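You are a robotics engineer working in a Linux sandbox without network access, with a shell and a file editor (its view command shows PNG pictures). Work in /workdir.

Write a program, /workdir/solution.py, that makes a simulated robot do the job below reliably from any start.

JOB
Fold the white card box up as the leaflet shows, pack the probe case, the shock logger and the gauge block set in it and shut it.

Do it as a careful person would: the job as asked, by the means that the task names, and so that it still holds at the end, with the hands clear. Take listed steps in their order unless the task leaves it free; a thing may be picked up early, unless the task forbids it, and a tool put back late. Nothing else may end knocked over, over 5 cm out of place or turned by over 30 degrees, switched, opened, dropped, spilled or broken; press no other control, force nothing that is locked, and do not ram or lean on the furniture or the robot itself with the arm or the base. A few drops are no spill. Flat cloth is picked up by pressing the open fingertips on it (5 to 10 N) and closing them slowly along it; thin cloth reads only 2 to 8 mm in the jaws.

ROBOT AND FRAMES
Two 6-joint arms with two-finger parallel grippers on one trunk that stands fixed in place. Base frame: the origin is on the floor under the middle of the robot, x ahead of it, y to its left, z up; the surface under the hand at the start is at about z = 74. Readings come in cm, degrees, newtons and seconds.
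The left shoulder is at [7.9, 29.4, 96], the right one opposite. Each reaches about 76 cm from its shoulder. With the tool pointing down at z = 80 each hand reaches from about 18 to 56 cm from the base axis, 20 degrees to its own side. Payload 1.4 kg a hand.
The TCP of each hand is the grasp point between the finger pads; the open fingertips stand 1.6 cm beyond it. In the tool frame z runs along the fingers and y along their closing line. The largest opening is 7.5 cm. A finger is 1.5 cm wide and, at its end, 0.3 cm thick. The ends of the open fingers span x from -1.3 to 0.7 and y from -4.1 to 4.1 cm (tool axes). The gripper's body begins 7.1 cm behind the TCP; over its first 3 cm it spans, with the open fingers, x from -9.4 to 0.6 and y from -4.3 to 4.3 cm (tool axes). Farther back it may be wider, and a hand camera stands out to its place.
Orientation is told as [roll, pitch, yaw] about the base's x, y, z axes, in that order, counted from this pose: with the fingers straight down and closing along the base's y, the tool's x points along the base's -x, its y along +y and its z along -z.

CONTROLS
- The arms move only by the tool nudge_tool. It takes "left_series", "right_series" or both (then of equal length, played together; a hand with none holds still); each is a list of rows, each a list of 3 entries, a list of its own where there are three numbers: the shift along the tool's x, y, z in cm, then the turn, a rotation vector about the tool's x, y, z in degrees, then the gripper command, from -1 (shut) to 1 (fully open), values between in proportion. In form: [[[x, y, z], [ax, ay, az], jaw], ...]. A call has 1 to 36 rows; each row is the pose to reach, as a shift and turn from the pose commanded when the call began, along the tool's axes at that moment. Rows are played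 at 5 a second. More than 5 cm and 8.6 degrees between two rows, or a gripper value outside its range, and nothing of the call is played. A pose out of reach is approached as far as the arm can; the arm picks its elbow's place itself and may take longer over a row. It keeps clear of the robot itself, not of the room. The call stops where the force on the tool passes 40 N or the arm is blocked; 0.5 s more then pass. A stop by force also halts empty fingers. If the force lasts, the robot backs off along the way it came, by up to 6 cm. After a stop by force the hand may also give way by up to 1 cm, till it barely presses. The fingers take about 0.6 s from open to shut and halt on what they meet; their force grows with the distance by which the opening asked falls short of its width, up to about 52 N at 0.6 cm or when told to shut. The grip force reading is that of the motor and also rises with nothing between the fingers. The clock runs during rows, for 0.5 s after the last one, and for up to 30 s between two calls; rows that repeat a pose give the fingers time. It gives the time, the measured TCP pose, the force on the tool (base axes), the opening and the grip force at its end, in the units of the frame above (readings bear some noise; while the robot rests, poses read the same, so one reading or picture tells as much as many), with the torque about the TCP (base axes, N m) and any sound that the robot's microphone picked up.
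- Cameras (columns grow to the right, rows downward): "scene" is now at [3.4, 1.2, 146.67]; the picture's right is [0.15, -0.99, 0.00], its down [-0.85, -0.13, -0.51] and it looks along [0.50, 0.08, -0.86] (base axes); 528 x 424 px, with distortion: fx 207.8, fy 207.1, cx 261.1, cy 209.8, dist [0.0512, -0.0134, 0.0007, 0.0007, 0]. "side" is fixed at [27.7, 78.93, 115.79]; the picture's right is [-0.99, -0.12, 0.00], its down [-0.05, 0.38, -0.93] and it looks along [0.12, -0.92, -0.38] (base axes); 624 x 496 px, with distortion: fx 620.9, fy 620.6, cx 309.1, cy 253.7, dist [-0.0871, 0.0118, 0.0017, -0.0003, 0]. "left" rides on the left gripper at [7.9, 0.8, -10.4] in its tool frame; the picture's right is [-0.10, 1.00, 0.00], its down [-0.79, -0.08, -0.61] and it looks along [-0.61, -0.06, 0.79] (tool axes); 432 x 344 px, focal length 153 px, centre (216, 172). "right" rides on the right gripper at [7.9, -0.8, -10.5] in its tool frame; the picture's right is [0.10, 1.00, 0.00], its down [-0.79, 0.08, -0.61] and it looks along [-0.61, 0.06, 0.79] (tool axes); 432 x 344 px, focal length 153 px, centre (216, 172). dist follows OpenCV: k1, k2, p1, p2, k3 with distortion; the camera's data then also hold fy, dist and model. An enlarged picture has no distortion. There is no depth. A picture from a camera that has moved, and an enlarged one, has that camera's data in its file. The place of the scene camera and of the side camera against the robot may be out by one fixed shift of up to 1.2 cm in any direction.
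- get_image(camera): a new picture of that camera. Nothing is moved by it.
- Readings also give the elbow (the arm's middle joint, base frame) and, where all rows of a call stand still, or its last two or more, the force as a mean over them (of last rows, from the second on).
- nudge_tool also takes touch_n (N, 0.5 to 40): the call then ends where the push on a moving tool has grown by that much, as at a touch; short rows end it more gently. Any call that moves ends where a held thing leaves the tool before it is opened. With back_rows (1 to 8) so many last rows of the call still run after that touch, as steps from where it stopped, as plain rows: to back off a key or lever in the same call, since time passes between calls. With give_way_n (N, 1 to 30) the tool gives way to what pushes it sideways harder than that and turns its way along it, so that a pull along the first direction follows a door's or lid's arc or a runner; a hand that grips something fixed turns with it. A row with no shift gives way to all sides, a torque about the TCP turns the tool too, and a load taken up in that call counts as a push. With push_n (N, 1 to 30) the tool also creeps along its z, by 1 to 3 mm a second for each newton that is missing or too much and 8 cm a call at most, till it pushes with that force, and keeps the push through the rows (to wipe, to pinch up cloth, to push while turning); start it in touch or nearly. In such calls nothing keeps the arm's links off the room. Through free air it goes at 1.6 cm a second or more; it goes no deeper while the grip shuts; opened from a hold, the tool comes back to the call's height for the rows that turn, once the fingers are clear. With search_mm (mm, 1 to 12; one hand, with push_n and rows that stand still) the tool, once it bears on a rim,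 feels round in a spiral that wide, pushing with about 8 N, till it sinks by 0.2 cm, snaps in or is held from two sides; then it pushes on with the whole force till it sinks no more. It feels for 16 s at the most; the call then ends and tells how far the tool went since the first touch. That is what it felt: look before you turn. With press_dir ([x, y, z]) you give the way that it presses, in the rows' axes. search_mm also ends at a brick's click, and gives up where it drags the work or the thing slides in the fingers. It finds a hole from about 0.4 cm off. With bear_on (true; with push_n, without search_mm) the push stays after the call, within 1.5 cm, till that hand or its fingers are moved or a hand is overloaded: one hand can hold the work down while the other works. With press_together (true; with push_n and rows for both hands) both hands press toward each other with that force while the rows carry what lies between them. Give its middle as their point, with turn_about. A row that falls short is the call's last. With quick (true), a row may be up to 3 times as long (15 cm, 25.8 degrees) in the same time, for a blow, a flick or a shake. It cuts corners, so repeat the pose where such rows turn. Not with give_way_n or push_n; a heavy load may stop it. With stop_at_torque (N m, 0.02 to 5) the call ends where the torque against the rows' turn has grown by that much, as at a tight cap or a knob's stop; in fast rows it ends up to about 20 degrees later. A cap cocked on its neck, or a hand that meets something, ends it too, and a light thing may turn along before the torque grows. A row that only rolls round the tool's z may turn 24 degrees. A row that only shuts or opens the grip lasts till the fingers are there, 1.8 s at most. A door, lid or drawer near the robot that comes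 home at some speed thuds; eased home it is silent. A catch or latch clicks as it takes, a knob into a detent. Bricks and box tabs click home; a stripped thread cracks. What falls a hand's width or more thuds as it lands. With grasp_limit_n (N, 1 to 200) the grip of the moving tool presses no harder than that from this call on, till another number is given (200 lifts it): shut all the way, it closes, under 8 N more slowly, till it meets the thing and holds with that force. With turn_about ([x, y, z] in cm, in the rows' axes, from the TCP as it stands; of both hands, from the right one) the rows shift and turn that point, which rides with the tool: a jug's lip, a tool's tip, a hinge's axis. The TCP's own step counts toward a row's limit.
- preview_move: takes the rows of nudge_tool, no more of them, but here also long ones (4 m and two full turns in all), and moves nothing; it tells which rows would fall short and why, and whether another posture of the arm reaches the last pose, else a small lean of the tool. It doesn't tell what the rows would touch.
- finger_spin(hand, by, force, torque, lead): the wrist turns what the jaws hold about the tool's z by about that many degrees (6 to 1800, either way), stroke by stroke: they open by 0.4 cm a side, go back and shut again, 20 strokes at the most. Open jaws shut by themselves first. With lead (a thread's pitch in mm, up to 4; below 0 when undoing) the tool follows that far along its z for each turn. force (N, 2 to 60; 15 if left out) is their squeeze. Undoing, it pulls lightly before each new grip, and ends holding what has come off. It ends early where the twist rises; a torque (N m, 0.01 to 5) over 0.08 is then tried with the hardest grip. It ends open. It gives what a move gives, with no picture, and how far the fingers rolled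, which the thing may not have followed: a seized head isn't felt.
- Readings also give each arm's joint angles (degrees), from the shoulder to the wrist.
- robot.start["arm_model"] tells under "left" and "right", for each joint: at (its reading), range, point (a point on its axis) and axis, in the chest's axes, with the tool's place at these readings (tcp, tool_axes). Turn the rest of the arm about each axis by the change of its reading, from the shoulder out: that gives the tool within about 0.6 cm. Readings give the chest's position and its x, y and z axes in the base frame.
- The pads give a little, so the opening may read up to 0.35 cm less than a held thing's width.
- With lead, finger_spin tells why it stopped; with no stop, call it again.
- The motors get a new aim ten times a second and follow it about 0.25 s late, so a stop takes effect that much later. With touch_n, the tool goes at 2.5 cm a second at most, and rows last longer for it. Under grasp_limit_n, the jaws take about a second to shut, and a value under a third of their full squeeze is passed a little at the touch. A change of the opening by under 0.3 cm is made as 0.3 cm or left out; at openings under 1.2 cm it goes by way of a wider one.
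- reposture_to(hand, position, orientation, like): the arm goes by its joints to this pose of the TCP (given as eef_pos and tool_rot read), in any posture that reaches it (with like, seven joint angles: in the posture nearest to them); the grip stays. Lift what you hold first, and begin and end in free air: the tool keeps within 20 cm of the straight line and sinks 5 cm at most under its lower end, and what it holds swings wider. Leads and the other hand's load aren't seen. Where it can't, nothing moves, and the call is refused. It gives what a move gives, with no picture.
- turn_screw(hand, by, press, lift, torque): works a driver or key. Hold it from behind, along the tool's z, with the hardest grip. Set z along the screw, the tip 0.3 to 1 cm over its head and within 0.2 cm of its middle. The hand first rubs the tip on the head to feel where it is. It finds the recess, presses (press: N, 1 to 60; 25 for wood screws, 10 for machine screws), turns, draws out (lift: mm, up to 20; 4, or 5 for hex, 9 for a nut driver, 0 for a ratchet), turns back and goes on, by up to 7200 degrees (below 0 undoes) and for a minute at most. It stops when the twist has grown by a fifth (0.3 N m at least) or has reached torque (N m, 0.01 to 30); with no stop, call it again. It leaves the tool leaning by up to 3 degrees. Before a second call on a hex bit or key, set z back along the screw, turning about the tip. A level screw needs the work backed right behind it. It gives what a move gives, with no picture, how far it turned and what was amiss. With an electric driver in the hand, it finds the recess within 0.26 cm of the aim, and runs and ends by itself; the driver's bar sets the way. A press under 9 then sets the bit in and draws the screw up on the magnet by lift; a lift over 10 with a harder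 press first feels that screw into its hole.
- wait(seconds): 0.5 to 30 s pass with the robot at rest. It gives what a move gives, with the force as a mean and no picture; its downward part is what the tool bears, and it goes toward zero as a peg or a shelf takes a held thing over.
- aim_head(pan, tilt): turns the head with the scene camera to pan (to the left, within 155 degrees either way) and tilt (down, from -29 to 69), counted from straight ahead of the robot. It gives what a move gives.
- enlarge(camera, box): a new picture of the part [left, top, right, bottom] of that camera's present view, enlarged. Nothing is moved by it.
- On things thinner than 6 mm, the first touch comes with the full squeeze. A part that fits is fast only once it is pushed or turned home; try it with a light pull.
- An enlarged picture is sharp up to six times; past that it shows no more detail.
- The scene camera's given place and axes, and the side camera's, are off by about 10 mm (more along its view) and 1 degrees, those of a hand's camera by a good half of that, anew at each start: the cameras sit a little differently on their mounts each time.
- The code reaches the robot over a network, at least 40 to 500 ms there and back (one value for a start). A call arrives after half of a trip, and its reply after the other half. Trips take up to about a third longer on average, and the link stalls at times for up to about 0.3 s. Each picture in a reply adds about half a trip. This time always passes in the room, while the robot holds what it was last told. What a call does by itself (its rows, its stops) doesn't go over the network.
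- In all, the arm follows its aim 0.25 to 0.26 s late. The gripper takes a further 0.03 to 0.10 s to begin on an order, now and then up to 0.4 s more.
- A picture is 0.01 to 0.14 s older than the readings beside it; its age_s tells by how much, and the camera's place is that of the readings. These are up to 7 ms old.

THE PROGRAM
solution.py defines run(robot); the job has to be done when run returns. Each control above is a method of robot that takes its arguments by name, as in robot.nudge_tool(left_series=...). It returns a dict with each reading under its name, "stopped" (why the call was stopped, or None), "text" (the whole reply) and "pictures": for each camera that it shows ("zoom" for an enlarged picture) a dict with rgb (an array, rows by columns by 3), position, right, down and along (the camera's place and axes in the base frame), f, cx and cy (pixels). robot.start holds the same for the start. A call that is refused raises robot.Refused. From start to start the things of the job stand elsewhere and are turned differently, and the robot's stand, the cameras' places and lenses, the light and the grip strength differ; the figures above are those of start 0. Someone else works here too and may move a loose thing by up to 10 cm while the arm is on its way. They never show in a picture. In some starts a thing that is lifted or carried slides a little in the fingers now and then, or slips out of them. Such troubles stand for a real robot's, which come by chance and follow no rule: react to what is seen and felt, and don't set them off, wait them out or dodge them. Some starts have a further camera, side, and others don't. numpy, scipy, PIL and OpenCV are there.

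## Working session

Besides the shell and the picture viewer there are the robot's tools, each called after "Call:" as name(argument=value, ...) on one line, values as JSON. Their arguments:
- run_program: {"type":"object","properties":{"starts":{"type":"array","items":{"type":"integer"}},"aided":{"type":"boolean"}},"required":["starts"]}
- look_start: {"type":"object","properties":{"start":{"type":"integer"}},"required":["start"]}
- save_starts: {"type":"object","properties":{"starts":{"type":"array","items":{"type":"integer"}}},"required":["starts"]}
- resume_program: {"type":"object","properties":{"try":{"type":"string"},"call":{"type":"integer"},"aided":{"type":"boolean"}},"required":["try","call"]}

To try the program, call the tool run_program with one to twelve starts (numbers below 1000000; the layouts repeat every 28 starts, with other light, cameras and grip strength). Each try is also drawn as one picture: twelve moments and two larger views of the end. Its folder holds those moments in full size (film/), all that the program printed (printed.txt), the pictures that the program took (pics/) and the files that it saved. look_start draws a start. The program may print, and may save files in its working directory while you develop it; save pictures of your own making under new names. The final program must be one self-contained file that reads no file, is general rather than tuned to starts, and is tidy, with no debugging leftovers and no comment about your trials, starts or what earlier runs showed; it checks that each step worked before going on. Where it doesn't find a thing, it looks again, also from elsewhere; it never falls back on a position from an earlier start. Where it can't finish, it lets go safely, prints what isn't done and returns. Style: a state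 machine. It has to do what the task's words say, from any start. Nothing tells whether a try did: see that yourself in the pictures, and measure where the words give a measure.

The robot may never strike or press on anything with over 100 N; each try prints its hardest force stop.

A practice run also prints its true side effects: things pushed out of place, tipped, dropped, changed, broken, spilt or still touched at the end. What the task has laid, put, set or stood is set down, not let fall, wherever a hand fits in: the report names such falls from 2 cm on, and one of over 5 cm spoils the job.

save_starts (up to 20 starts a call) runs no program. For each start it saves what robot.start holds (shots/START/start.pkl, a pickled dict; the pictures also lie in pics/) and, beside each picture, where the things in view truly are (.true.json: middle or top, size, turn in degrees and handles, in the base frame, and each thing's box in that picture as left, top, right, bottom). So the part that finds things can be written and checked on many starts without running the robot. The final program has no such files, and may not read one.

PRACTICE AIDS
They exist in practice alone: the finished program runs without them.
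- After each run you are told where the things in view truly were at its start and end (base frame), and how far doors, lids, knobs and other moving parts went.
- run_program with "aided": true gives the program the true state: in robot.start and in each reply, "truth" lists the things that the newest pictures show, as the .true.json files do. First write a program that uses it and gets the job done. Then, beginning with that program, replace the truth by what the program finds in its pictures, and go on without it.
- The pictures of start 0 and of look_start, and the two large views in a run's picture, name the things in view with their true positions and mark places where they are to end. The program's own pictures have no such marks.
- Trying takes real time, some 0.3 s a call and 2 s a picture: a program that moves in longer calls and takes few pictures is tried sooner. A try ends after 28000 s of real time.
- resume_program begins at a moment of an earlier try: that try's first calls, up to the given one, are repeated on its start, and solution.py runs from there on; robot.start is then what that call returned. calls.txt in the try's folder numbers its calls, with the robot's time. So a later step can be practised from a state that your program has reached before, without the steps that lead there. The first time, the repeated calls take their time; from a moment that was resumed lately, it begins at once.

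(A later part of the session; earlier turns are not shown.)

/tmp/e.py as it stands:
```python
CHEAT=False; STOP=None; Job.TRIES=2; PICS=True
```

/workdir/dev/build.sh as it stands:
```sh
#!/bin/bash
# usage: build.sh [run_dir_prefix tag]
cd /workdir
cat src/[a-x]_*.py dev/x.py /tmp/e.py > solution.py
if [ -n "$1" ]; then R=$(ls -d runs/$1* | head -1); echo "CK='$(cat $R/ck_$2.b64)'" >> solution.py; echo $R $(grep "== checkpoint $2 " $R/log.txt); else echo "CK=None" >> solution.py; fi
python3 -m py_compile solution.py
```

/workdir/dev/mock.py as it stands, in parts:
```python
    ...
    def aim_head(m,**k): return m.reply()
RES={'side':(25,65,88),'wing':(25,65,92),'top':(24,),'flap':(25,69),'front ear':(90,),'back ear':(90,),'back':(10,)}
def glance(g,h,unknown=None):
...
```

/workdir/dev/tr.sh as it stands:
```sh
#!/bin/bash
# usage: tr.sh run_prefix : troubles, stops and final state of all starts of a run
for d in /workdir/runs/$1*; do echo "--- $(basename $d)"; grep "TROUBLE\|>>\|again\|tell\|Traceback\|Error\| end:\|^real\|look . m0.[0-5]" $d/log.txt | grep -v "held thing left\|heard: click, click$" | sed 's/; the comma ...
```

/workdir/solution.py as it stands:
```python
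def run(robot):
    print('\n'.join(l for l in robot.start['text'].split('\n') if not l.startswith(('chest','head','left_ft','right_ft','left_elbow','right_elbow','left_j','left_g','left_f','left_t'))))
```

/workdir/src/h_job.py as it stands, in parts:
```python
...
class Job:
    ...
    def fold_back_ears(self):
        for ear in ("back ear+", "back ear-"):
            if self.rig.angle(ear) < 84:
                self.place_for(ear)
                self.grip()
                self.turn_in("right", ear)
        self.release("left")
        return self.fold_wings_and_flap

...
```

```bash
cd /workdir; export OMP_NUM_THREADS=1 OPENBLAS_NUM_THREADS=1; python3 dev/mock.py 1 2 3 4 5 6 7 9 10 11 12 13 > /tmp/m1 2>&1 & python3 dev/mock.py 14 17 18 19 20 21 22 23 24 25 26 27 > /tmp/m2 2>&1; wait; cat /tmp/m1 /tmp/m2 | sed 's/fold_//g; s/front ear/fe/g; s/back ear/be/g; s/wings_and_flap/wf/g'
```

```text
1 t774 side+(40 -12 90) wing-(40 -14 87) lid(40 -11 90) | front_ears:l stand 0.1 back_ears:r stand 0.7 back_ears:r tall 0.6 10s
2 t846 side-(38 -18 84) fe+(40 -19 81) fe-(31 -19 78) top(39 -18 81) front(37 -19 81) be+(42 -20 78) be-(37 -13 87) lid(40 -11 90) | roll_inner_wall:l stand 0.6 wf:r stand 3.4 13s
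3 t763 side-(40 -12 90) front(38 -14 87) be+(42 -10 93) be-(40 -12 90) | sides:r stand 0.3 front_ears:l stand 0.1 roll_inner_wall:l stand 0.7 10s
4 t902 side-(35 -6 68) side+(39 -17 81) fe-(36 -15 84) be+(41 -22 81) be-(36 -14 84) wing+(40 -18 84) wing-(35 -15 84) flap(39 -11 90) | sides:r stand 1.0 start_inner_wall:r stand 0.2 raise_front_wall:l stand 0.7 roll_inner_wall:l stand 2.2 back_ears:l stand 0.9 back_ears:r stand 0.1 wf:r stand 1.7 raise_back_wall:r stand 0.1 shut:r stand 0.1 14s
5 t736 side-(41 -13 87) front(38 -15 87) be+(42 -10 93) | roll_inner_wall:l stand 0.6 10s
6 t730 side+(40 -16 87) front(38 -18 84) be+(42 -10 93) | sides:r stand 0.0 roll_inner_wall:l stand 0.2 9s
7 t733 side+(40 -11 104) side-(40 -12 90) | sides:r tall 1.9 sides:r stand 1.5 front_ears:l stand 0.1 back_ears:r stand 0.7 pack:l tall 0.4 10s
9 t746 side-(39 -11 90) fe+(42 -10 93) be-(40 -11 90) |  10s
10 t743 side-(39 -12 90) fe+(42 -10 93) fe-(40 -12 90) | back_ears:r stand 0.7 9s
11 t834 side+(41 -18 81) fe-(31 -18 78) top(41 -18 81) front(38 -19 84) be+(42 -15 81) be-(39 -13 87) lid(40 -12 90) | sides:l stand 0.4 sides:r stand 0.9 roll_inner_wall:l stand 0.1 wf:r stand 1.5 13s
12 t721 side-(36 -15 84) fe+(41 -11 90) | sides:r stand 2.1 10s
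13 t734 side-(40 -14 87) front(38 -16 84) be+(42 -10 93) | roll_inner_wall:l stand 0.2 10s
14 t834 side+(41 -16 84) fe-(36 -16 84) front(38 -18 84) be+(42 -15 84) wing-(39 -13 87) lid(40 -11 90) | sides:l stand 0.3 start_inner_wall:r stand 0.2 roll_inner_wall:l stand 0.1 12s
17 t743 fe+(40 -21 84) fe-(37 -21 87) front(38 -22 81) be+(42 -10 93) |  11s
18 t708 side-(40 -11 90) | sides:l stand 0.7 sides:r stand 0.1 front_ears:l stand 0.1 back_ears:r stand 0.7 9s
19 t817 side-(36 -26 107) side+(41 -17 84) fe-(36 -17 84) front(38 -18 84) be+(42 -13 87) lid(40 -11 90) | sides:r stand 0.7 sides:l stand 1.5 start_inner_wall:r stand 0.2 roll_inner_wall:l stand 0.1 13s
20 t764 side-(40 -11 90) front(38 -13 87) be+(42 -13 87) lid(40 -11 90) | sides:r stand 1.2 front_ears:l stand 0.1 roll_inner_wall:l stand 0.8 10s
21 t737 side+(40 -14 87) lid(40 -11 90) | back_ears:r stand 0.8 wf:r stand 0.6 8s
22 t762 side-(41 -17 84) fe-(34 -18 81) front(38 -19 84) be+(42 -10 93) | start_inner_wall:r stand 1.9 roll_inner_wall:l stand 0.1 10s
23 t775 side+(43 -19 62) side-(41 -16 84) fe-(36 -16 84) be+(42 -10 93) | start_inner_wall:r stand 0.2 raise_front_wall:l stand 0.7 roll_inner_wall:l stand 2.1 back_ears:l stand 1.0 11s
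24 t878 side+(38 -15 75) fe-(35 -15 84) front(37 -16 81) be+(41 -16 84) be-(35 -21 78) wing+(38 -13 87) wing-(36 -16 84) lid(38 -10 93) | sides:r tall 0.2 sides:r stand 1.4 start_inner_wall:r stand 1.2 roll_inner_wall:l stand 0.8 back_ears:r stand 0.6 back_ears:r tall 1.8 wf:r stand 2.5 pack:l stand 0.1 13s
25 t760 side-(39 -11 90) fe+(42 -10 93) be-(40 -11 90) |  11s
26 t764 side+(44 -12 104) side-(40 -11 90) front(38 -14 87) be+(42 -10 93) | front_ears:l stand 0.1 roll_inner_wall:l stand 0.7 11s
27 t720 side-(40 -15 87) front(40 -12 90) | sides:r stand 0.9 back_ears:r stand 0.7 10s
```

```bash
cd /workdir; echo "CHEAT=False; STOP=None; Job.TRIES=3; PICS=True" > /tmp/e.py; dev/build.sh
```

```text
(no output)
```

Call:
run_program(starts=[36,52,32,47], aided=true)

```text
start 36: the program ran to its end; ended at 684 s after 331 calls; force stops 0; side effects: none; picture: runs/091_start36/film.png
truly, at the start (base frame, cm): white card box middle [50.6, -22.5, 74.1], turned 169.0 degrees; probe case middle [48.4, 9.7, 75.4], turned 98.0 degrees; white card box inside top [50.6, -22.6, 74.3], turned 169.0 degrees; shock logger middle [55.9, 11.2, 75.4], turned 105.0 degrees; gauge block set middle [40.8, 8.3, 75.3], turned 103.0 degrees; white card box right side middle [39.2, -20.3, 74.1], turned to 0.0 degrees (shut 90.0, open 0.0); white card box right back ear middle [37.3, -30.7, 74.1], turned to 0.0 degrees (shut 90.0, open 0.0); white card box right front ear middle [41.2, -9.8, 74.1], turned to -0.0 degrees (shut 90.0, open 0.0); white card box right lid wing middle [36.3, -41.2, 74.1], turned to 0.0 degrees (shut 90.0, open 0.0); white card box back wall middle [48.6, -32.9, 74.1], turned to -0.0 degrees (shut 90.0, open 0.0); white card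 box front wall middle [52.6, -12.0, 74.1], turned to -0.0 degrees (shut 90.0, open 0.0); white card box wall top middle [53.1, -9.3, 74.1], turned to -0.0 degrees (shut 90.0, open 0.0); white card box lid middle [46.8, -42.8, 74.1], turned to 0.0 degrees (shut 90.0, open 0.0); white card box inner wall middle [53.6, -6.6, 74.1], turned to -0.0 degrees (shut 90.0, open 0.0); white card box left side middle [62.0, -24.6, 74.1], turned to 0.0 degrees (shut 90.0, open 0.0); white card box left back ear middle [60.1, -35.0, 74.1], turned to 0.0 degrees (shut 90.0, open 0.0)
truly, at the end (base frame, cm): white card box middle [39.6, -21.0, 74.1], turned 171.0 degrees; probe case middle [48.2, 10.5, 75.4], turned 95.0 degrees; white card box inside top [39.6, -21.2, 74.3], turned 171.0 degrees; shock logger middle [55.9, 11.6, 75.4], turned 102.0 degrees; gauge block set middle [40.6, 9.3, 75.3], turned 100.0 degrees; white card box right lid wing middle [25.7, -40.1, 74.2], turned to 0.0 degrees (shut 90.0, open 0.0); white card box lid flap middle [34.7, -51.0, 74.2], turned to 0.0 degrees (shut 90.0, open 0.0); white card box lid middle [36.2, -41.5, 74.2], turned to -0.1 degrees (shut 90.0, open 0.0); white card box right back ear middle [28.1, -29.7, 76.6], turned to -16.6 degrees (shut 90.0, open 0.0); white card box back wall middle [37.9, -31.5, 74.2], turned to 0.0 degrees (shut 90.0, open 0.0); white card box left lid wing middle [46.6, -43.5, 74.2], turned to 0.2 degrees (shut 90.0, open 0.0); white card box left back ear middle [47.8, -33.0, 76.5], turned to -16.2 degrees (shut 90.0, open 0.0); white card box right side middle [30.5, -19.5, 76.6], turned to 89.2 degrees (shut 90.0, open 0.0)
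truly, parts that move: white card box right side turns from 90 (shut) to 0 (open) degrees: 0 at the start, 0 to 150.6 on the way, 89.2 at the end; white card box right back ear turns from 90 (shut) to 0 (open) degrees: 0 at the start, -36.8 to 0.1 on the way, -16.6 at the end; white card box right front ear turns from 90 (shut) to 0 (open) degrees: -0 at the start, -36.3 to 155 on the way, 87 at the end; white card box right lid wing turns from 90 (shut) to 0 (open) degrees: 0 at the start, 0 to 0 on the way, 0 at the end; white card box back wall turns from 90 (shut) to 0 (open) degrees: -0 at the start, -1.1 to 0.7 on the way, 0 at the end; white card box front wall turns from 90 (shut) to 0 (open) degrees: -0 at the start, -2.7 to 0.8 on the way, 0.2 at the end; white card box wall top turns from 90 (shut) to 0 (open) degrees: -0 at the start, -0.3 to 19.1 on the way, 4.7 at the end; white card box lid turns from 90 (shut) to 0 (open) degrees: 0 at the start, -0.2 to 0.2 on the way, -0.1 at the end
Not done from this step on: raise front wall (the front wall stays down).

start 52: the program ran to its end; ended at 638 s after 297 calls; force stops 1, the hardest at 40 N; side effects: none; picture: runs/091_start52/film.png
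truly, at the start (base frame, cm): white card box middle [35.8, -12.7, 74.1], turned 156.0 degrees; probe case middle [34.5, 20.5, 75.4], turned -80.0 degrees; white card box inside top [35.8, -12.8, 74.3], turned 156.0 degrees; shock logger middle [27.0, 18.8, 75.4], turned -73.0 degrees; gauge block set middle [42.0, 22.3, 75.3], turned -75.0 degrees; goods tray middle [34.5, 20.5, 74.5], turned -77.0 degrees; white card box right side middle [25.2, -7.9, 74.1], turned to 0.0 degrees (shut 90.0, open 0.0); white card box right front ear middle [29.6, 1.9, 74.1], turned to -0.0 degrees (shut 90.0, open 0.0); white card box right back ear middle [20.9, -17.6, 74.1], turned to 0.0 degrees (shut 90.0, open 0.0); white card box front wall middle [40.2, -3.0, 74.1], turned to -0.0 degrees (shut 90.0, open 0.0); white card box back wall middle [31.5, -22.4, 74.1], turned to -0.0 degrees (shut 90.0, open 0.0); white card box wall top middle [41.3, -0.4, 74.1], turned to -0.0 degrees (shut 90.0, open 0.0); white card box inner wall middle [42.4, 2.1, 74.1], turned to 0.0 degrees (shut 90.0, open 0.0); white card box right lid wing middle [17.6, -27.5, 74.1], turned to 0.0 degrees (shut 90.0, open 0.0); white card box left side middle [46.4, -17.4, 74.1], turned to 0.0 degrees (shut 90.0, open 0.0); white card box lid middle [27.4, -31.6, 74.1], turned to 0.0 degrees (shut 90.0, open 0.0)
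truly, at the end (base frame, cm): white card box middle [41.3, -11.0, 74.1], turned -180.0 degrees; probe case middle [34.5, 20.5, 75.4], turned -80.0 degrees; white card box inside top [41.3, -11.2, 74.3], turned -180.0 degrees; shock logger middle [27.0, 18.8, 75.4], turned -73.0 degrees; gauge block set middle [42.0, 22.3, 75.3], turned -75.0 degrees; white card box right lid wing middle [30.8, -32.1, 74.2], turned to 0.1 degrees (shut 90.0, open 0.0); white card box lid flap middle [41.4, -41.4, 74.2], turned to 0.0 degrees (shut 90.0, open 0.0); goods tray middle [34.5, 20.5, 74.5], turned -77.0 degrees; white card box lid middle [41.4, -31.7, 74.2], turned to -0.1 degrees (shut 90.0, open 0.0); white card box right back ear middle [31.5, -21.5, 76.6], turned to -12.6 degrees (shut 90.0, open 0.0)
truly, parts that move: white card box right side turns from 90 (shut) to 0 (open) degrees: 0 at the start, 0 to 148.5 on the way, 88.3 at the end; white card box right front ear turns from 90 (shut) to 0 (open) degrees: -0 at the start, -28.4 to 158.3 on the way, 91.6 at the end; white card box right back ear turns from 90 (shut) to 0 (open) degrees: 0 at the start, -28.9 to 0.2 on the way, -12.6 at the end; white card box front wall turns from 90 (shut) to 0 (open) degrees: -0 at the start, -12.2 to 105.4 on the way, 59.7 at the end; white card box back wall turns from 90 (shut) to 0 (open) degrees: -0 at the start, -0.1 to 3 on the way, 0.1 at the end; white card box wall top turns from 90 (shut) to 0 (open) degrees: -0 at the start, -0.3 to 96.8 on the way, 54.3 at the end; white card box inner wall turns from 90 (shut) to 0 (open) degrees: 0 at the start, -0.8 to 14.6 on the way, 1.5 at the end; white card box right lid wing turns from 90 (shut) to 0 (open) degrees: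 0 at the start, 0 to 0.2 on the way, 0.1 at the end
Could not recover: the box is not where it was.
Could not recover: the box is not where it was.
Could not recover: the box is not where it was.
Not done from this step on: roll inner wall (the inner wall does not stay down).

start 32: the program ran to its end; ended at 1232 s after 564 calls; force stops 0; side effects: none; picture: runs/091_start32/film.png
truly, at the start (base frame, cm): white card box middle [32.8, -4.0, 74.1], turned 159.0 degrees; probe case middle [41.6, 24.8, 75.4], turned 79.0 degrees; white card box inside top [32.8, -4.1, 74.3], turned 159.0 degrees; shock logger middle [49.2, 23.6, 75.4], turned 86.0 degrees; gauge block set middle [34.0, 25.9, 75.3], turned 84.0 degrees; white card box right side middle [22.0, 0.2, 74.1], turned to 0.0 degrees (shut 90.0, open 0.0); goods tray middle [41.6, 24.8, 74.5], turned 82.0 degrees; white card box back wall middle [29.0, -13.9, 74.1], turned to -0.0 degrees (shut 90.0, open 0.0); white card box right back ear middle [18.2, -9.6, 74.1], turned to 0.0 degrees (shut 90.0, open 0.0); white card box right front ear middle [25.9, 10.3, 74.1], turned to -0.0 degrees (shut 90.0, open 0.0); white card box front wall middle [36.7, 5.9, 74.1], turned to -0.0 degrees (shut 90.0, open 0.0); white card box inner wall middle [38.7, 11.1, 74.1], turned to 0.0 degrees (shut 90.0, open 0.0); white card box wall top middle [37.7, 8.5, 74.1], turned to -0.0 degrees (shut 90.0, open 0.0); white card box left side middle [43.7, -8.2, 74.1], turned to 0.0 degrees (shut 90.0, open 0.0); white card box lid middle [25.3, -23.3, 74.1], turned to 0.0 degrees (shut 90.0, open 0.0); white card box left back ear middle [39.8, -18.0, 74.1], turned to 0.0 degrees (shut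 90.0, open 0.0)
truly, at the end (base frame, cm): white card box middle [39.2, -10.6, 74.1], turned -179.0 degrees; probe case middle [44.6, -10.4, 75.3], turned 91.0 degrees; white card box inside top [39.2, -10.7, 74.3], turned -179.0 degrees; shock logger middle [39.8, -10.1, 75.3], turned 91.0 degrees; gauge block set middle [34.0, -9.9, 75.2], turned 91.0 degrees; goods tray middle [41.6, 24.8, 74.5], turned 82.0 degrees
truly, parts that move: white card box right side turns from 90 (shut) to 0 (open) degrees: 0 at the start, 0 to 148.6 on the way, 89.4 at the end; white card box back wall turns from 90 (shut) to 0 (open) degrees: -0 at the start, -0.6 to 90.5 on the way, 87.8 at the end; white card box right back ear turns from 90 (shut) to 0 (open) degrees: 0 at the start, -29.2 to 150.8 on the way, 90 at the end; white card box right front ear turns from 90 (shut) to 0 (open) degrees: -0 at the start, -28.7 to 156 on the way, 89.6 at the end; white card box front wall turns from 90 (shut) to 0 (open) degrees: -0 at the start, -0.1 to 90.6 on the way, 89.5 at the end; white card box inner wall turns from 90 (shut) to 0 (open) degrees: 0 at the start, -0.4 to 110.5 on the way, 97.5 at the end; white card box wall top turns from 90 (shut) to 0 (open) degrees: -0 at the start, -0.4 to 98.1 on the way, 81.6 at the end; white card box left side turns from 90 (shut) to 0 (open) degrees: 0 at the start, 0 to 150.8 on the way, 89.4 at the end

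start 47: the program ran to its end; ended at 1368 s after 589 calls; force stops 0; side effects: none; picture: runs/091_start47/film.png
truly, at the start (base frame, cm): white card box middle [34.5, -22.2, 74.1], turned -162.0 degrees; probe case middle [36.3, 11.8, 75.4], turned 94.0 degrees; white card box inside top [34.6, -22.3, 74.3], turned -162.0 degrees; shock logger middle [43.9, 12.8, 75.4], turned 101.0 degrees; gauge block set middle [28.7, 10.9, 75.3], turned 99.0 degrees; goods tray middle [36.3, 11.8, 74.5], turned 97.0 degrees; white card box front wall middle [31.3, -12.1, 74.1], turned to -0.0 degrees (shut 90.0, open 0.0); white card box wall top middle [30.5, -9.4, 74.1], turned to -0.0 degrees (shut 90.0, open 0.0); white card box right front ear middle [20.2, -15.5, 74.1], turned to -0.0 degrees (shut 90.0, open 0.0); white card box inner wall middle [29.6, -6.8, 74.1], turned to 0.0 degrees (shut 90.0, open 0.0); white card box right side middle [23.5, -25.7, 74.1], turned to 0.0 degrees (shut 90.0, open 0.0); white card box left front ear middle [42.3, -8.4, 74.1], turned to -0.0 degrees (shut 90.0, open 0.0); white card box left side middle [45.6, -18.7, 74.1], turned to 0.0 degrees (shut 90.0, open 0.0); white card box back wall middle [37.8, -32.3, 74.1], turned to -0.0 degrees (shut 90.0, open 0.0); white card box right back ear middle [26.7, -35.8, 74.1], turned to 0.0 degrees (shut 90.0, open 0.0); white card box left back ear middle [48.8, -28.7, 74.1], turned to 0.0 degrees (shut 90.0, open 0.0)
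truly, at the end (base frame, cm): white card box middle [44.5, -33.1, 74.1], turned -157.0 degrees; probe case middle [49.6, -30.6, 75.3], turned 117.0 degrees; white card box inside top [44.5, -33.2, 74.3], turned -157.0 degrees; shock logger middle [44.8, -31.8, 75.3], turned 111.0 degrees; gauge block set middle [37.1, -22.8, 74.9], turned 103.0 degrees; white card box right lid wing middle [42.9, -51.5, 84.1], turned to 96.5 degrees (shut 90.0, open 0.0); white card box right side middle [36.0, -36.6, 76.6], turned to 89.4 degrees (shut 90.0, open 0.0); white card box right back ear middle [41.5, -42.6, 76.6], turned to 93.0 degrees (shut 90.0, open 0.0); white card box lid flap middle [53.0, -53.5, 89.7], turned to 71.1 degrees (shut 90.0, open 0.0); white card box lid middle [51.2, -49.2, 82.6], turned to 5.0 degrees (shut 90.0, open 0.0); white card box back wall middle [48.3, -42.4, 75.7], turned to 39.0 degrees (shut 90.0, open 0.0); white card box wall top middle [41.5, -25.8, 79.1], turned to 82.7 degrees (shut 90.0, open 0.0); goods tray middle [36.3, 11.9, 74.5], turned 97.0 degrees
truly, parts that move: white card box front wall turns from 90 (shut) to 0 (open) degrees: -0 at the start, -3.5 to 90.8 on the way, 89.5 at the end; white card box wall top turns from 90 (shut) to 0 (open) degrees: -0 at the start, -0.3 to 97.1 on the way, 82.7 at the end; white card box right front ear turns from 90 (shut) to 0 (open) degrees: -0 at the start, -31.8 to 153.6 on the way, 89.6 at the end; white card box inner wall turns from 90 (shut) to 0 (open) degrees: 0 at the start, 0 to 101.5 on the way, 96.4 at the end; white card box right side turns from 90 (shut) to 0 (open) degrees: 0 at the start, 0 to 149.4 on the way, 89.4 at the end; white card box left front ear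 turns from 90 (shut) to 0 (open) degrees: -0 at the start, -61.1 to 166 on the way, 89.6 at the end; white card box left side turns from 90 (shut) to 0 (open) degrees: 0 at the start, 0 to 158 on the way, 90.3 at the end; white card box back wall turns from 90 (shut) to 0 (open) degrees: -0 at the start, -0.7 to 90.5 on the way, 39 at the end
Could not recover: the box is not where it was.
Not done from this step on: pack (the left hand cannot reach [ 41. -34.  81.]).
```

```bash
cd /workdir; dev/tr.sh 091 200 | grep -v "^.*lag \[" | head -120; grep -c "lag \[" runs/091*/log.txt; grep -c twice runs/091*/log.txt
```

```text
--- 091_start32
526 #237 tell [0.53 0.45 0.46]: F=50(0) T=43(28) I=4(0) fe+=91(100) be-=-17
1090 #481 tell [0.81 0.8  0.8 ]: I=98(90) B=43(10) L=5?(0) fl=66? be+=90(86) w+=86 w-=102?
== again pack
== again pack
1211 #562 tell [0.89 0.9  0.39 0.36 0.3 ]: F=90(93) T=82(86) I=98(89) B=88?(40) L=93(7) fl=86(67) be+=90?(86) w+=88 w-=102
1211 #563 end: F=90(93) T=82(85) I=98(89) B=88?(83) L=93(99) fl=86 be+=90?(86) w+=88 w-=102
real 1878 t 1231
--- 091_start36
535 #239 tell [0.48 0.78 0.78]: T=5(47) fe+=91(97) fe-=96(106) 
535 #240 TROUBLE the front wall stays down: T=5(18) I=1(-4) fe+=91(97) fe-=96(106) 
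== again raise_front_wall
623 #295 tell [0.47 0.84 0.87]: T=5(12) I=1(-10) fe+=89(95) fe-=96(101) 
623 #296 TROUBLE the front wall stays down: T=5(22) fe+=89(95) fe-=96(101) 
== again raise_front_wall
673 #328 tell [0.48 0.83 0.87]: T=5(16) I=1(-4) fe+=87(94) fe-=96(100) 
673 #329 TROUBLE the front wall stays down: F=0(-3) T=5(20) fe+=87(94) fe-=96(100) 
real 952 t 683
--- 091_start47
   >> #47 stopped in row 9 (right hand): the arm was blocked (hand on something outside)
   >> #56 stopped in row 9 (right hand): the arm was blocked (hand on something outside)
   >> #65 stopped in row 9 (right hand): the arm was blocked (hand on something outside)
   >> #75 stopped in row 9 (right hand): the arm was blocked
   >> #193 left hand out of reach, : row 2 (row 2: the arm is stretched; short by 1.2 cm and 0.0 degrees)
661 #268 tell [0.63 0.41 0.43]: F=51(0) T=43(23) I=4(0) s-=89 fe-=99(92) be-=-33(-25)
839 #333 look l m0.59 twice box 41.4 -11.7 y90 t0 (+0.4 +0.9 +2)| I=97(93) s-=91 
   >> #396 stopped in row 9 (right hand): the arm was blocked (hand on something outside)
   >> #406 stopped in row 9 (right hand): the arm was blocked (hand on something outside)
1173 #471 tell [0.69 0.67 0.66]: I=96(92) B=43(9) L=6?(0) fl=71? w+=96 w-=86?
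== again pack
== again pack
1266 #529 TROUBLE the gauge block set is not in its place: I=96(91) B=39 L=6? fl=71? w+=96 w-=85?
== again pack
1302 #551 TROUBLE the left hand cannot reach [ 41. -35.  81.]: I=96(91) B=39 L=5? fl=71? w+=96 w-=85?
== again pack
1359 #587 TROUBLE the left hand cannot reach [ 41. -34.  81.]: I=96(91) B=39 L=5? fl=71? w+=96 w-=85?
real 2053 t 1368
--- 091_start52
   >> #107 stopped in row 7 (right hand): the force on the tool passed its limit at 40 N 
502 #220 tell [0.53 0.35 0.37]: F=58(0) s+=71(86) fe+=93(100) s-=71(86) fe-=92(99) 
570 #260 tell [0.67 0.62 0.49 0.24]: F=60(51) T=54(39) fe+=92(101) fe-=93(99) 
570 #261 TROUBLE the inner wall does not stay down: F=60(42) I=2(33) fe+=92(101) fe-=93(99) 
real 899 t 638
runs/091_start32/log.txt:23
runs/091_start36/log.txt:19
runs/091_start47/log.txt:45
runs/091_start52/log.txt:22
runs/091_start32/log.txt:5
runs/091_start36/log.txt:1
runs/091_start47/log.txt:9
runs/091_start52/log.txt:3
```

```bash
cd /workdir; wc -c src/*.py; cat src/a_geom.py src/b_blank.py
```

```text
 4982 src/a_geom.py
 6789 src/b_blank.py
17250 src/c_vision.py
 8286 src/c_world.py
16796 src/d_rig.py
15986 src/e_fold.py
 9481 src/f_lid.py
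 7478 src/g_place.py
11089 src/h_job.py
98137 total
import copy
import itertools
import re

import cv2
import numpy as np
from scipy.optimize import least_squares
from scipy.spatial import ConvexHull
from scipy.spatial.transform import Rotation

UP = np.array([0.0, 0.0, 1.0])
TOOL_DOWN = np.diag([-1.0, 1.0, -1.0])
TABLE = 74.0
TIP = np.array([0.0, 0.0, 1.6])
OPEN = 7.5


class Trouble(Exception):
    """A step did not work."""


# ---------------------------------------------------------------- geometry

def vec(*values):
    return np.array(values, float)


def unit(v):
    v = np.asarray(v, float)
    return v / np.linalg.norm(v)


def sind(a):
    return np.sin(np.radians(a))


def cosd(a):
    return np.cos(np.radians(a))


def wrap(a):
    return (a + 180.0) % 360.0 - 180.0


def rot(axis, degrees):
    x, y, z = unit(axis)
    k = np.array([[0, -z, y], [z, 0, -x], [-y, x, 0]])
    return np.eye(3) + sind(degrees) * k + (1 - cosd(degrees)) * k @ k


def rotvec(matrix):
    return Rotation.from_matrix(matrix).as_rotvec(degrees=True)


def rigid(turn=None, shift=(0, 0, 0)):
    pose = np.eye(4)
    if turn is not None:
        pose[:3, :3] = turn
    pose[:3, 3] = shift
    return pose


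def turn_about(point, axis, degrees):
    turn = rot(axis, degrees)
    return rigid(turn, np.asarray(point, float) - turn @ point)


def inverse(pose):
    return rigid(pose[:3, :3].T, -pose[:3, :3].T @ pose[:3, 3])


def apply(pose, points):
    return np.asarray(points, float) @ pose[:3, :3].T + pose[:3, 3]


def planar(x, y, z, yaw):
    return rigid(rot(UP, yaw), (x, y, z))


def raised(pose, height):
    return rigid(None, height * UP) @ pose


def heading(azimuth):
    return vec(cosd(azimuth), sind(azimuth), 0)


def azimuth_of(way):
    return np.degrees(np.arctan2(way[1], way[0]))


def aim(tip, z, x, point=TIP):
    """Tool pose with `point` at `tip`, the fingers along z and the camera toward x."""
    z = unit(z)
    x = unit(np.asarray(x, float) - z * (z @ x))
    turn = np.array([x, np.cross(z, x), z]).T
    return rigid(turn, np.asarray(tip, float) - turn @ point)


def leaning(tip, azimuth, lean, camera):
    """Tool pose whose body leans toward `azimuth`, with its camera toward the azimuth `camera`."""
    turn = rot(heading(azimuth + 90), lean)
    return aim(tip, turn @ -UP, turn @ heading(camera))


def blend(a, b, share):
    turn = Rotation.from_rotvec(share * rotvec(a[:3, :3].T @ b[:3, :3]), degrees=True)
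    return rigid(a[:3, :3] @ turn.as_matrix(), a[:3, 3] + share * (b[:3, 3] - a[:3, 3]))


def gap(a, b):
    """Distance (cm) and angle (degrees) between two poses."""
    return np.linalg.norm(a[:3, 3] - b[:3, 3]), np.linalg.norm(rotvec(a[:3, :3].T @ b[:3, :3]))


def from_reading(position, rpy):
    return rigid(Rotation.from_euler("xyz", rpy, degrees=True).as_matrix() @ TOOL_DOWN, position)


class Chain:
    """Kinematics of one arm, from the model that the robot gives."""

    JOINTS = [0, 1, 3, 4, 5, 6]

    def __init__(self, model, chest):
        self.zero = np.array(model["at"])[self.JOINTS]
        self.limits = np.array(model["range"])[self.JOINTS]
        self.points = apply(chest, np.array(model["point"])[self.JOINTS])
        self.axes = np.array([chest[:3, :3] @ unit(model["axis"][j]) for j in self.JOINTS])
        u, _, v = np.linalg.svd(np.array(model["tool_axes"]).T)
        self.tool = chest @ rigid(u @ v, model["tcp"])

    def forward(self, q):
        """Tool pose, and a point and the direction of each joint's axis."""
        pose, points, axes = np.eye(4), [], []
        for point, axis, angle in zip(self.points, self.axes, q - self.zero):
            points.append(apply(pose, point))
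            axes.append(pose[:3, :3] @ axis)
            pose = pose @ turn_about(point, axis, angle)
        return pose @ self.tool, np.array(points), np.array(axes)

    def solve(self, goal, q, limited=True):
        """Joint angles for a tool pose, and by how much (cm) they miss it."""
        q = np.array(q, float)
        for _ in range(40):
            pose, points, axes = self.forward(q)
            error = np.r_[goal[:3, 3] - pose[:3, 3],
                          20 * np.radians(rotvec(goal[:3, :3] @ pose[:3, :3].T))]
            if error @ error < 1e-4:
                break
            jac = np.vstack([np.cross(axes, pose[:3, 3] - points).T, 20 * axes.T])
            step = np.degrees(jac.T @ np.linalg.solve(jac @ jac.T + 0.5 * np.eye(6), error))
            moved = q + step * min(1.0, 25 / np.abs(step).max())
            moved = np.clip(moved, *self.limits.T) if limited else moved
            if np.abs(moved - q).max() < 1e-3:
                break
            q = moved
        return q, np.linalg.norm(error)

    def posture(self, goal, q):
        """Like solve, but also tried from the middle of the wrist's range."""
        found = self.solve(goal, q)
        if found[1] < 0.2:
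            return found
        return min(found, self.solve(goal, np.r_[self.zero[:3], 45, 90, 0]), key=lambda result: result[1])

# ---------------------------------------------------------------- the card blank
# Box frame: origin under the floor's middle, x toward the front wall, z up.

CARD = 0.3
FLOOR_X, FLOOR_Y = 8.16, 9.15
WALL = 4.9
EAR_X = 7.82
TOP_X, INNER_X, INNER_END = 13.07, 13.76, 18.3
LID_X, FLAP_X, FLAP_END = -13.06, -28.35, -32.4
WING_Y, WING_END = 8.73, 12.8


def rectangle(x0, x1, y0, y1):
    return [(x0, y0), (x1, y0), (x1, y1), (x0, y1)]


def mirrored(half):
    return half + [(x, -y) for x, y in reversed(half)]


def blank_panels():
    """name: (parent, a point on its crease, the way it extends from there, convex outlines)."""
    tab = [(INNER_END - 0.1, 3.3), (18.6, 3.5), (18.6, 6.5), (INNER_END - 0.1, 6.7)]
    panels = {
        "floor": (None, (0, 0), (1, 0), [rectangle(-FLOOR_X, FLOOR_X, -FLOOR_Y, FLOOR_Y)]),
        "front": ("floor", (FLOOR_X, 0), (1, 0), [rectangle(FLOOR_X, TOP_X, -FLOOR_Y, FLOOR_Y)]),
        "top": ("front", (TOP_X, 0), (1, 0), [rectangle(TOP_X, INNER_X, -8.7, 8.7)]),
        "inner": ("top", (INNER_X, 0), (1, 0),
                  [mirrored([(INNER_X, 8.7), (INNER_END, 8.5)]), tab, [(x, -y) for x, y in tab]]),
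        "back": ("floor", (-FLOOR_X, 0), (-1, 0), [rectangle(LID_X, -FLOOR_X, -FLOOR_Y, FLOOR_Y)]),
        "lid": ("back", (LID_X, 0), (-1, 0), [rectangle(FLAP_X, LID_X, -WING_Y, WING_Y)]),
        "flap": ("lid", (FLAP_X, 0), (-1, 0), [mirrored([(FLAP_X, 8.15), (FLAP_END, 7.0)])]),
    }
    rim = FLOOR_Y + WALL
    sided = {
        "side": ("floor", (0, FLOOR_Y), (0, 1), rectangle(-EAR_X, EAR_X, FLOOR_Y, rim)),
        "front ear": ("side", (EAR_X, 0), (1, 0),
                      [(EAR_X, 9.38), (13.7, 9.38), (13.7, 12.72), (11.6, 13.82), (EAR_X, 13.82)]),
        "back ear": ("side", (-EAR_X, 0), (-1, 0),
                     [(-EAR_X, 9.38), (-13.38, 9.38), (-13.38, 12.78), (-11.35, 13.82), (-EAR_X, 13.82)]),
        "wing": ("lid", (0, WING_Y), (0, 1),
                 [(-13.6, WING_Y), (-13.82, 9.54), (-14.35, 10.36), (-15.25, 11.17), (-16.45, 11.99),
                  (-18.0, WING_END), (-26.0, WING_END), (-27.6, WING_Y)]),
    }
    for mark, s in (("+", 1), ("-", -1)):
        for name, (parent, (px, py), (dx, dy), outline) in sided.items():
            parent += mark if parent == "side" else ""
            panels[name + mark] = (parent, (px, s * py), (dx, s * dy), [[(x, s * y) for x, y in outline]])
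    return panels


PANELS = blank_panels()
HINGES = [name for name in PANELS if name != "floor"]
SLOTS = [rectangle(7.22, 7.68, 3.2, 6.8), rectangle(7.22, 7.68, -6.8, -3.2)]


def crease(name):
    """A point on a panel's crease and the axis about which it rises, on the flat blank."""
    _, (px, py), (dx, dy), _ = PANELS[name]
    return vec(px, py, CARD / 2), vec(dy, -dx, 0)


def lineage(name):
    return [] if name == "floor" else [name] + lineage(PANELS[name][0])


def riders(name):
    return [n for n in HINGES if name in lineage(n)]


def panel_poses(angles):
    """Where each panel of the flat blank has gone in the box frame, for these crease angles."""
    poses = {"floor": np.eye(4)}
    for name in HINGES:
        poses[name] = poses[PANELS[name][0]] @ turn_about(*crease(name), angles[name])
    return poses


class Piece:
    """A convex slab of a panel, as half spaces; its cut faces are dark, its creases white."""

    def __init__(self, panel, outline):
        corners = np.array(outline, float)
        following = np.roll(corners, -1, axis=0)
        if np.sum(corners[:, 0] * following[:, 1] - corners[:, 1] * following[:, 0]) < 0:
            corners = corners[::-1]
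            following = np.roll(corners, -1, axis=0)
        self.panel, self.corners, self.following = panel, corners, following
        along = following - corners
        outward = np.c_[along[:, 1], -along[:, 0]] / np.linalg.norm(along, axis=1)[:, None]
        self.normals = np.vstack([np.c_[outward, np.zeros(len(corners))], UP, -UP])
        self.offsets = np.r_[np.sum(outward * corners, axis=1), CARD, 0.0]
        joints = [n for n in HINGES if panel in (n, PANELS[n][0])]
        folded = [any(np.abs((np.array([a, b]) - PANELS[n][1]) @ PANELS[n][2]).max() < 0.02 for n in joints)
                  for a, b in zip(corners, following)]
        self.white = np.r_[folded, True, True].astype(bool)


PIECES = [Piece(name, outline) for name, (_, _, _, outlines) in PANELS.items() for outline in outlines]
SLOT_PIECES = [Piece("floor", outline) for outline in SLOTS]


def edge_samples(spacing):
    """Points along all outlines on the flat blank: panel, point, direction of the edge."""
    names, points, ways = [], [], []
    for piece in PIECES + SLOT_PIECES:
        for a, b in zip(piece.corners, piece.following):
            count = int(np.linalg.norm(b - a) / spacing)
            for share in (np.arange(count) + 0.5) / max(count, 1):
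                names.append(piece.panel)
                points.append(np.r_[a + share * (b - a), CARD])
                ways.append(np.r_[unit(b - a), 0.0])
    return np.array(names), np.array(points), np.array(ways)


# Tones as in View.tone, against white card that faces up.
WOOD_TONE, CUT_TONE = (-0.38, -0.8), (-0.8, -0.8)


def face_tones(piece, pose):
    """Faces darken as they turn from the lamps, and the outer ones take on the table's colour."""
    rise = piece.normals @ pose[2, :3]
    tones = np.c_[np.interp(rise, (-1, 0, 0.4, 0.85), (-1.2, -0.57, -0.42, 0)), np.interp(rise, (-1, 0, 0.8), (-0.8, -0.15, 0))]
    tones[-1] += np.interp(rise[-1], (-1, 0, 0.6), (0, 1, 0)) * vec(-0.25, -0.3)
    tones[~piece.white] = CUT_TONE
    return tones


def cast(poses, origin, rays):
    """Depth at which each ray meets the card (inf if it does not) and the tone to be seen there."""
    depth, tone = np.full(len(rays), np.inf), np.tile(np.float32(WOOD_TONE), (len(rays), 1))
    rays = rays.astype(np.float32)
    for piece in PIECES:
        pose = poses[piece.panel]
        start = apply(inverse(pose), origin)
        slope = (piece.normals @ pose[:3, :3].T).astype(np.float32) @ rays.T
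        slope[slope == 0] = 1e-9
        reach = (piece.offsets - piece.normals @ start).astype(np.float32)[:, None] / slope
        entering = np.where(slope < 0, reach, -np.inf)
        enter = entering.max(axis=0)
        hit = np.flatnonzero((enter < np.where(slope > 0, reach, np.inf).min(axis=0))
                             & (enter > 0) & (enter < depth))
        depth[hit] = enter[hit]
        tone[hit] = face_tones(piece, pose)[entering[:, hit].argmax(axis=0)]
        if piece.panel == "floor":
            spot = start + enter[hit, None] * (rays[hit] @ pose[:3, :3])
            for slot in SLOT_PIECES:
                tone[hit[np.all(spot @ slot.normals[:-2].T < slot.offsets[:-2], axis=1)]] = CUT_TONE
    return depth, tone
```

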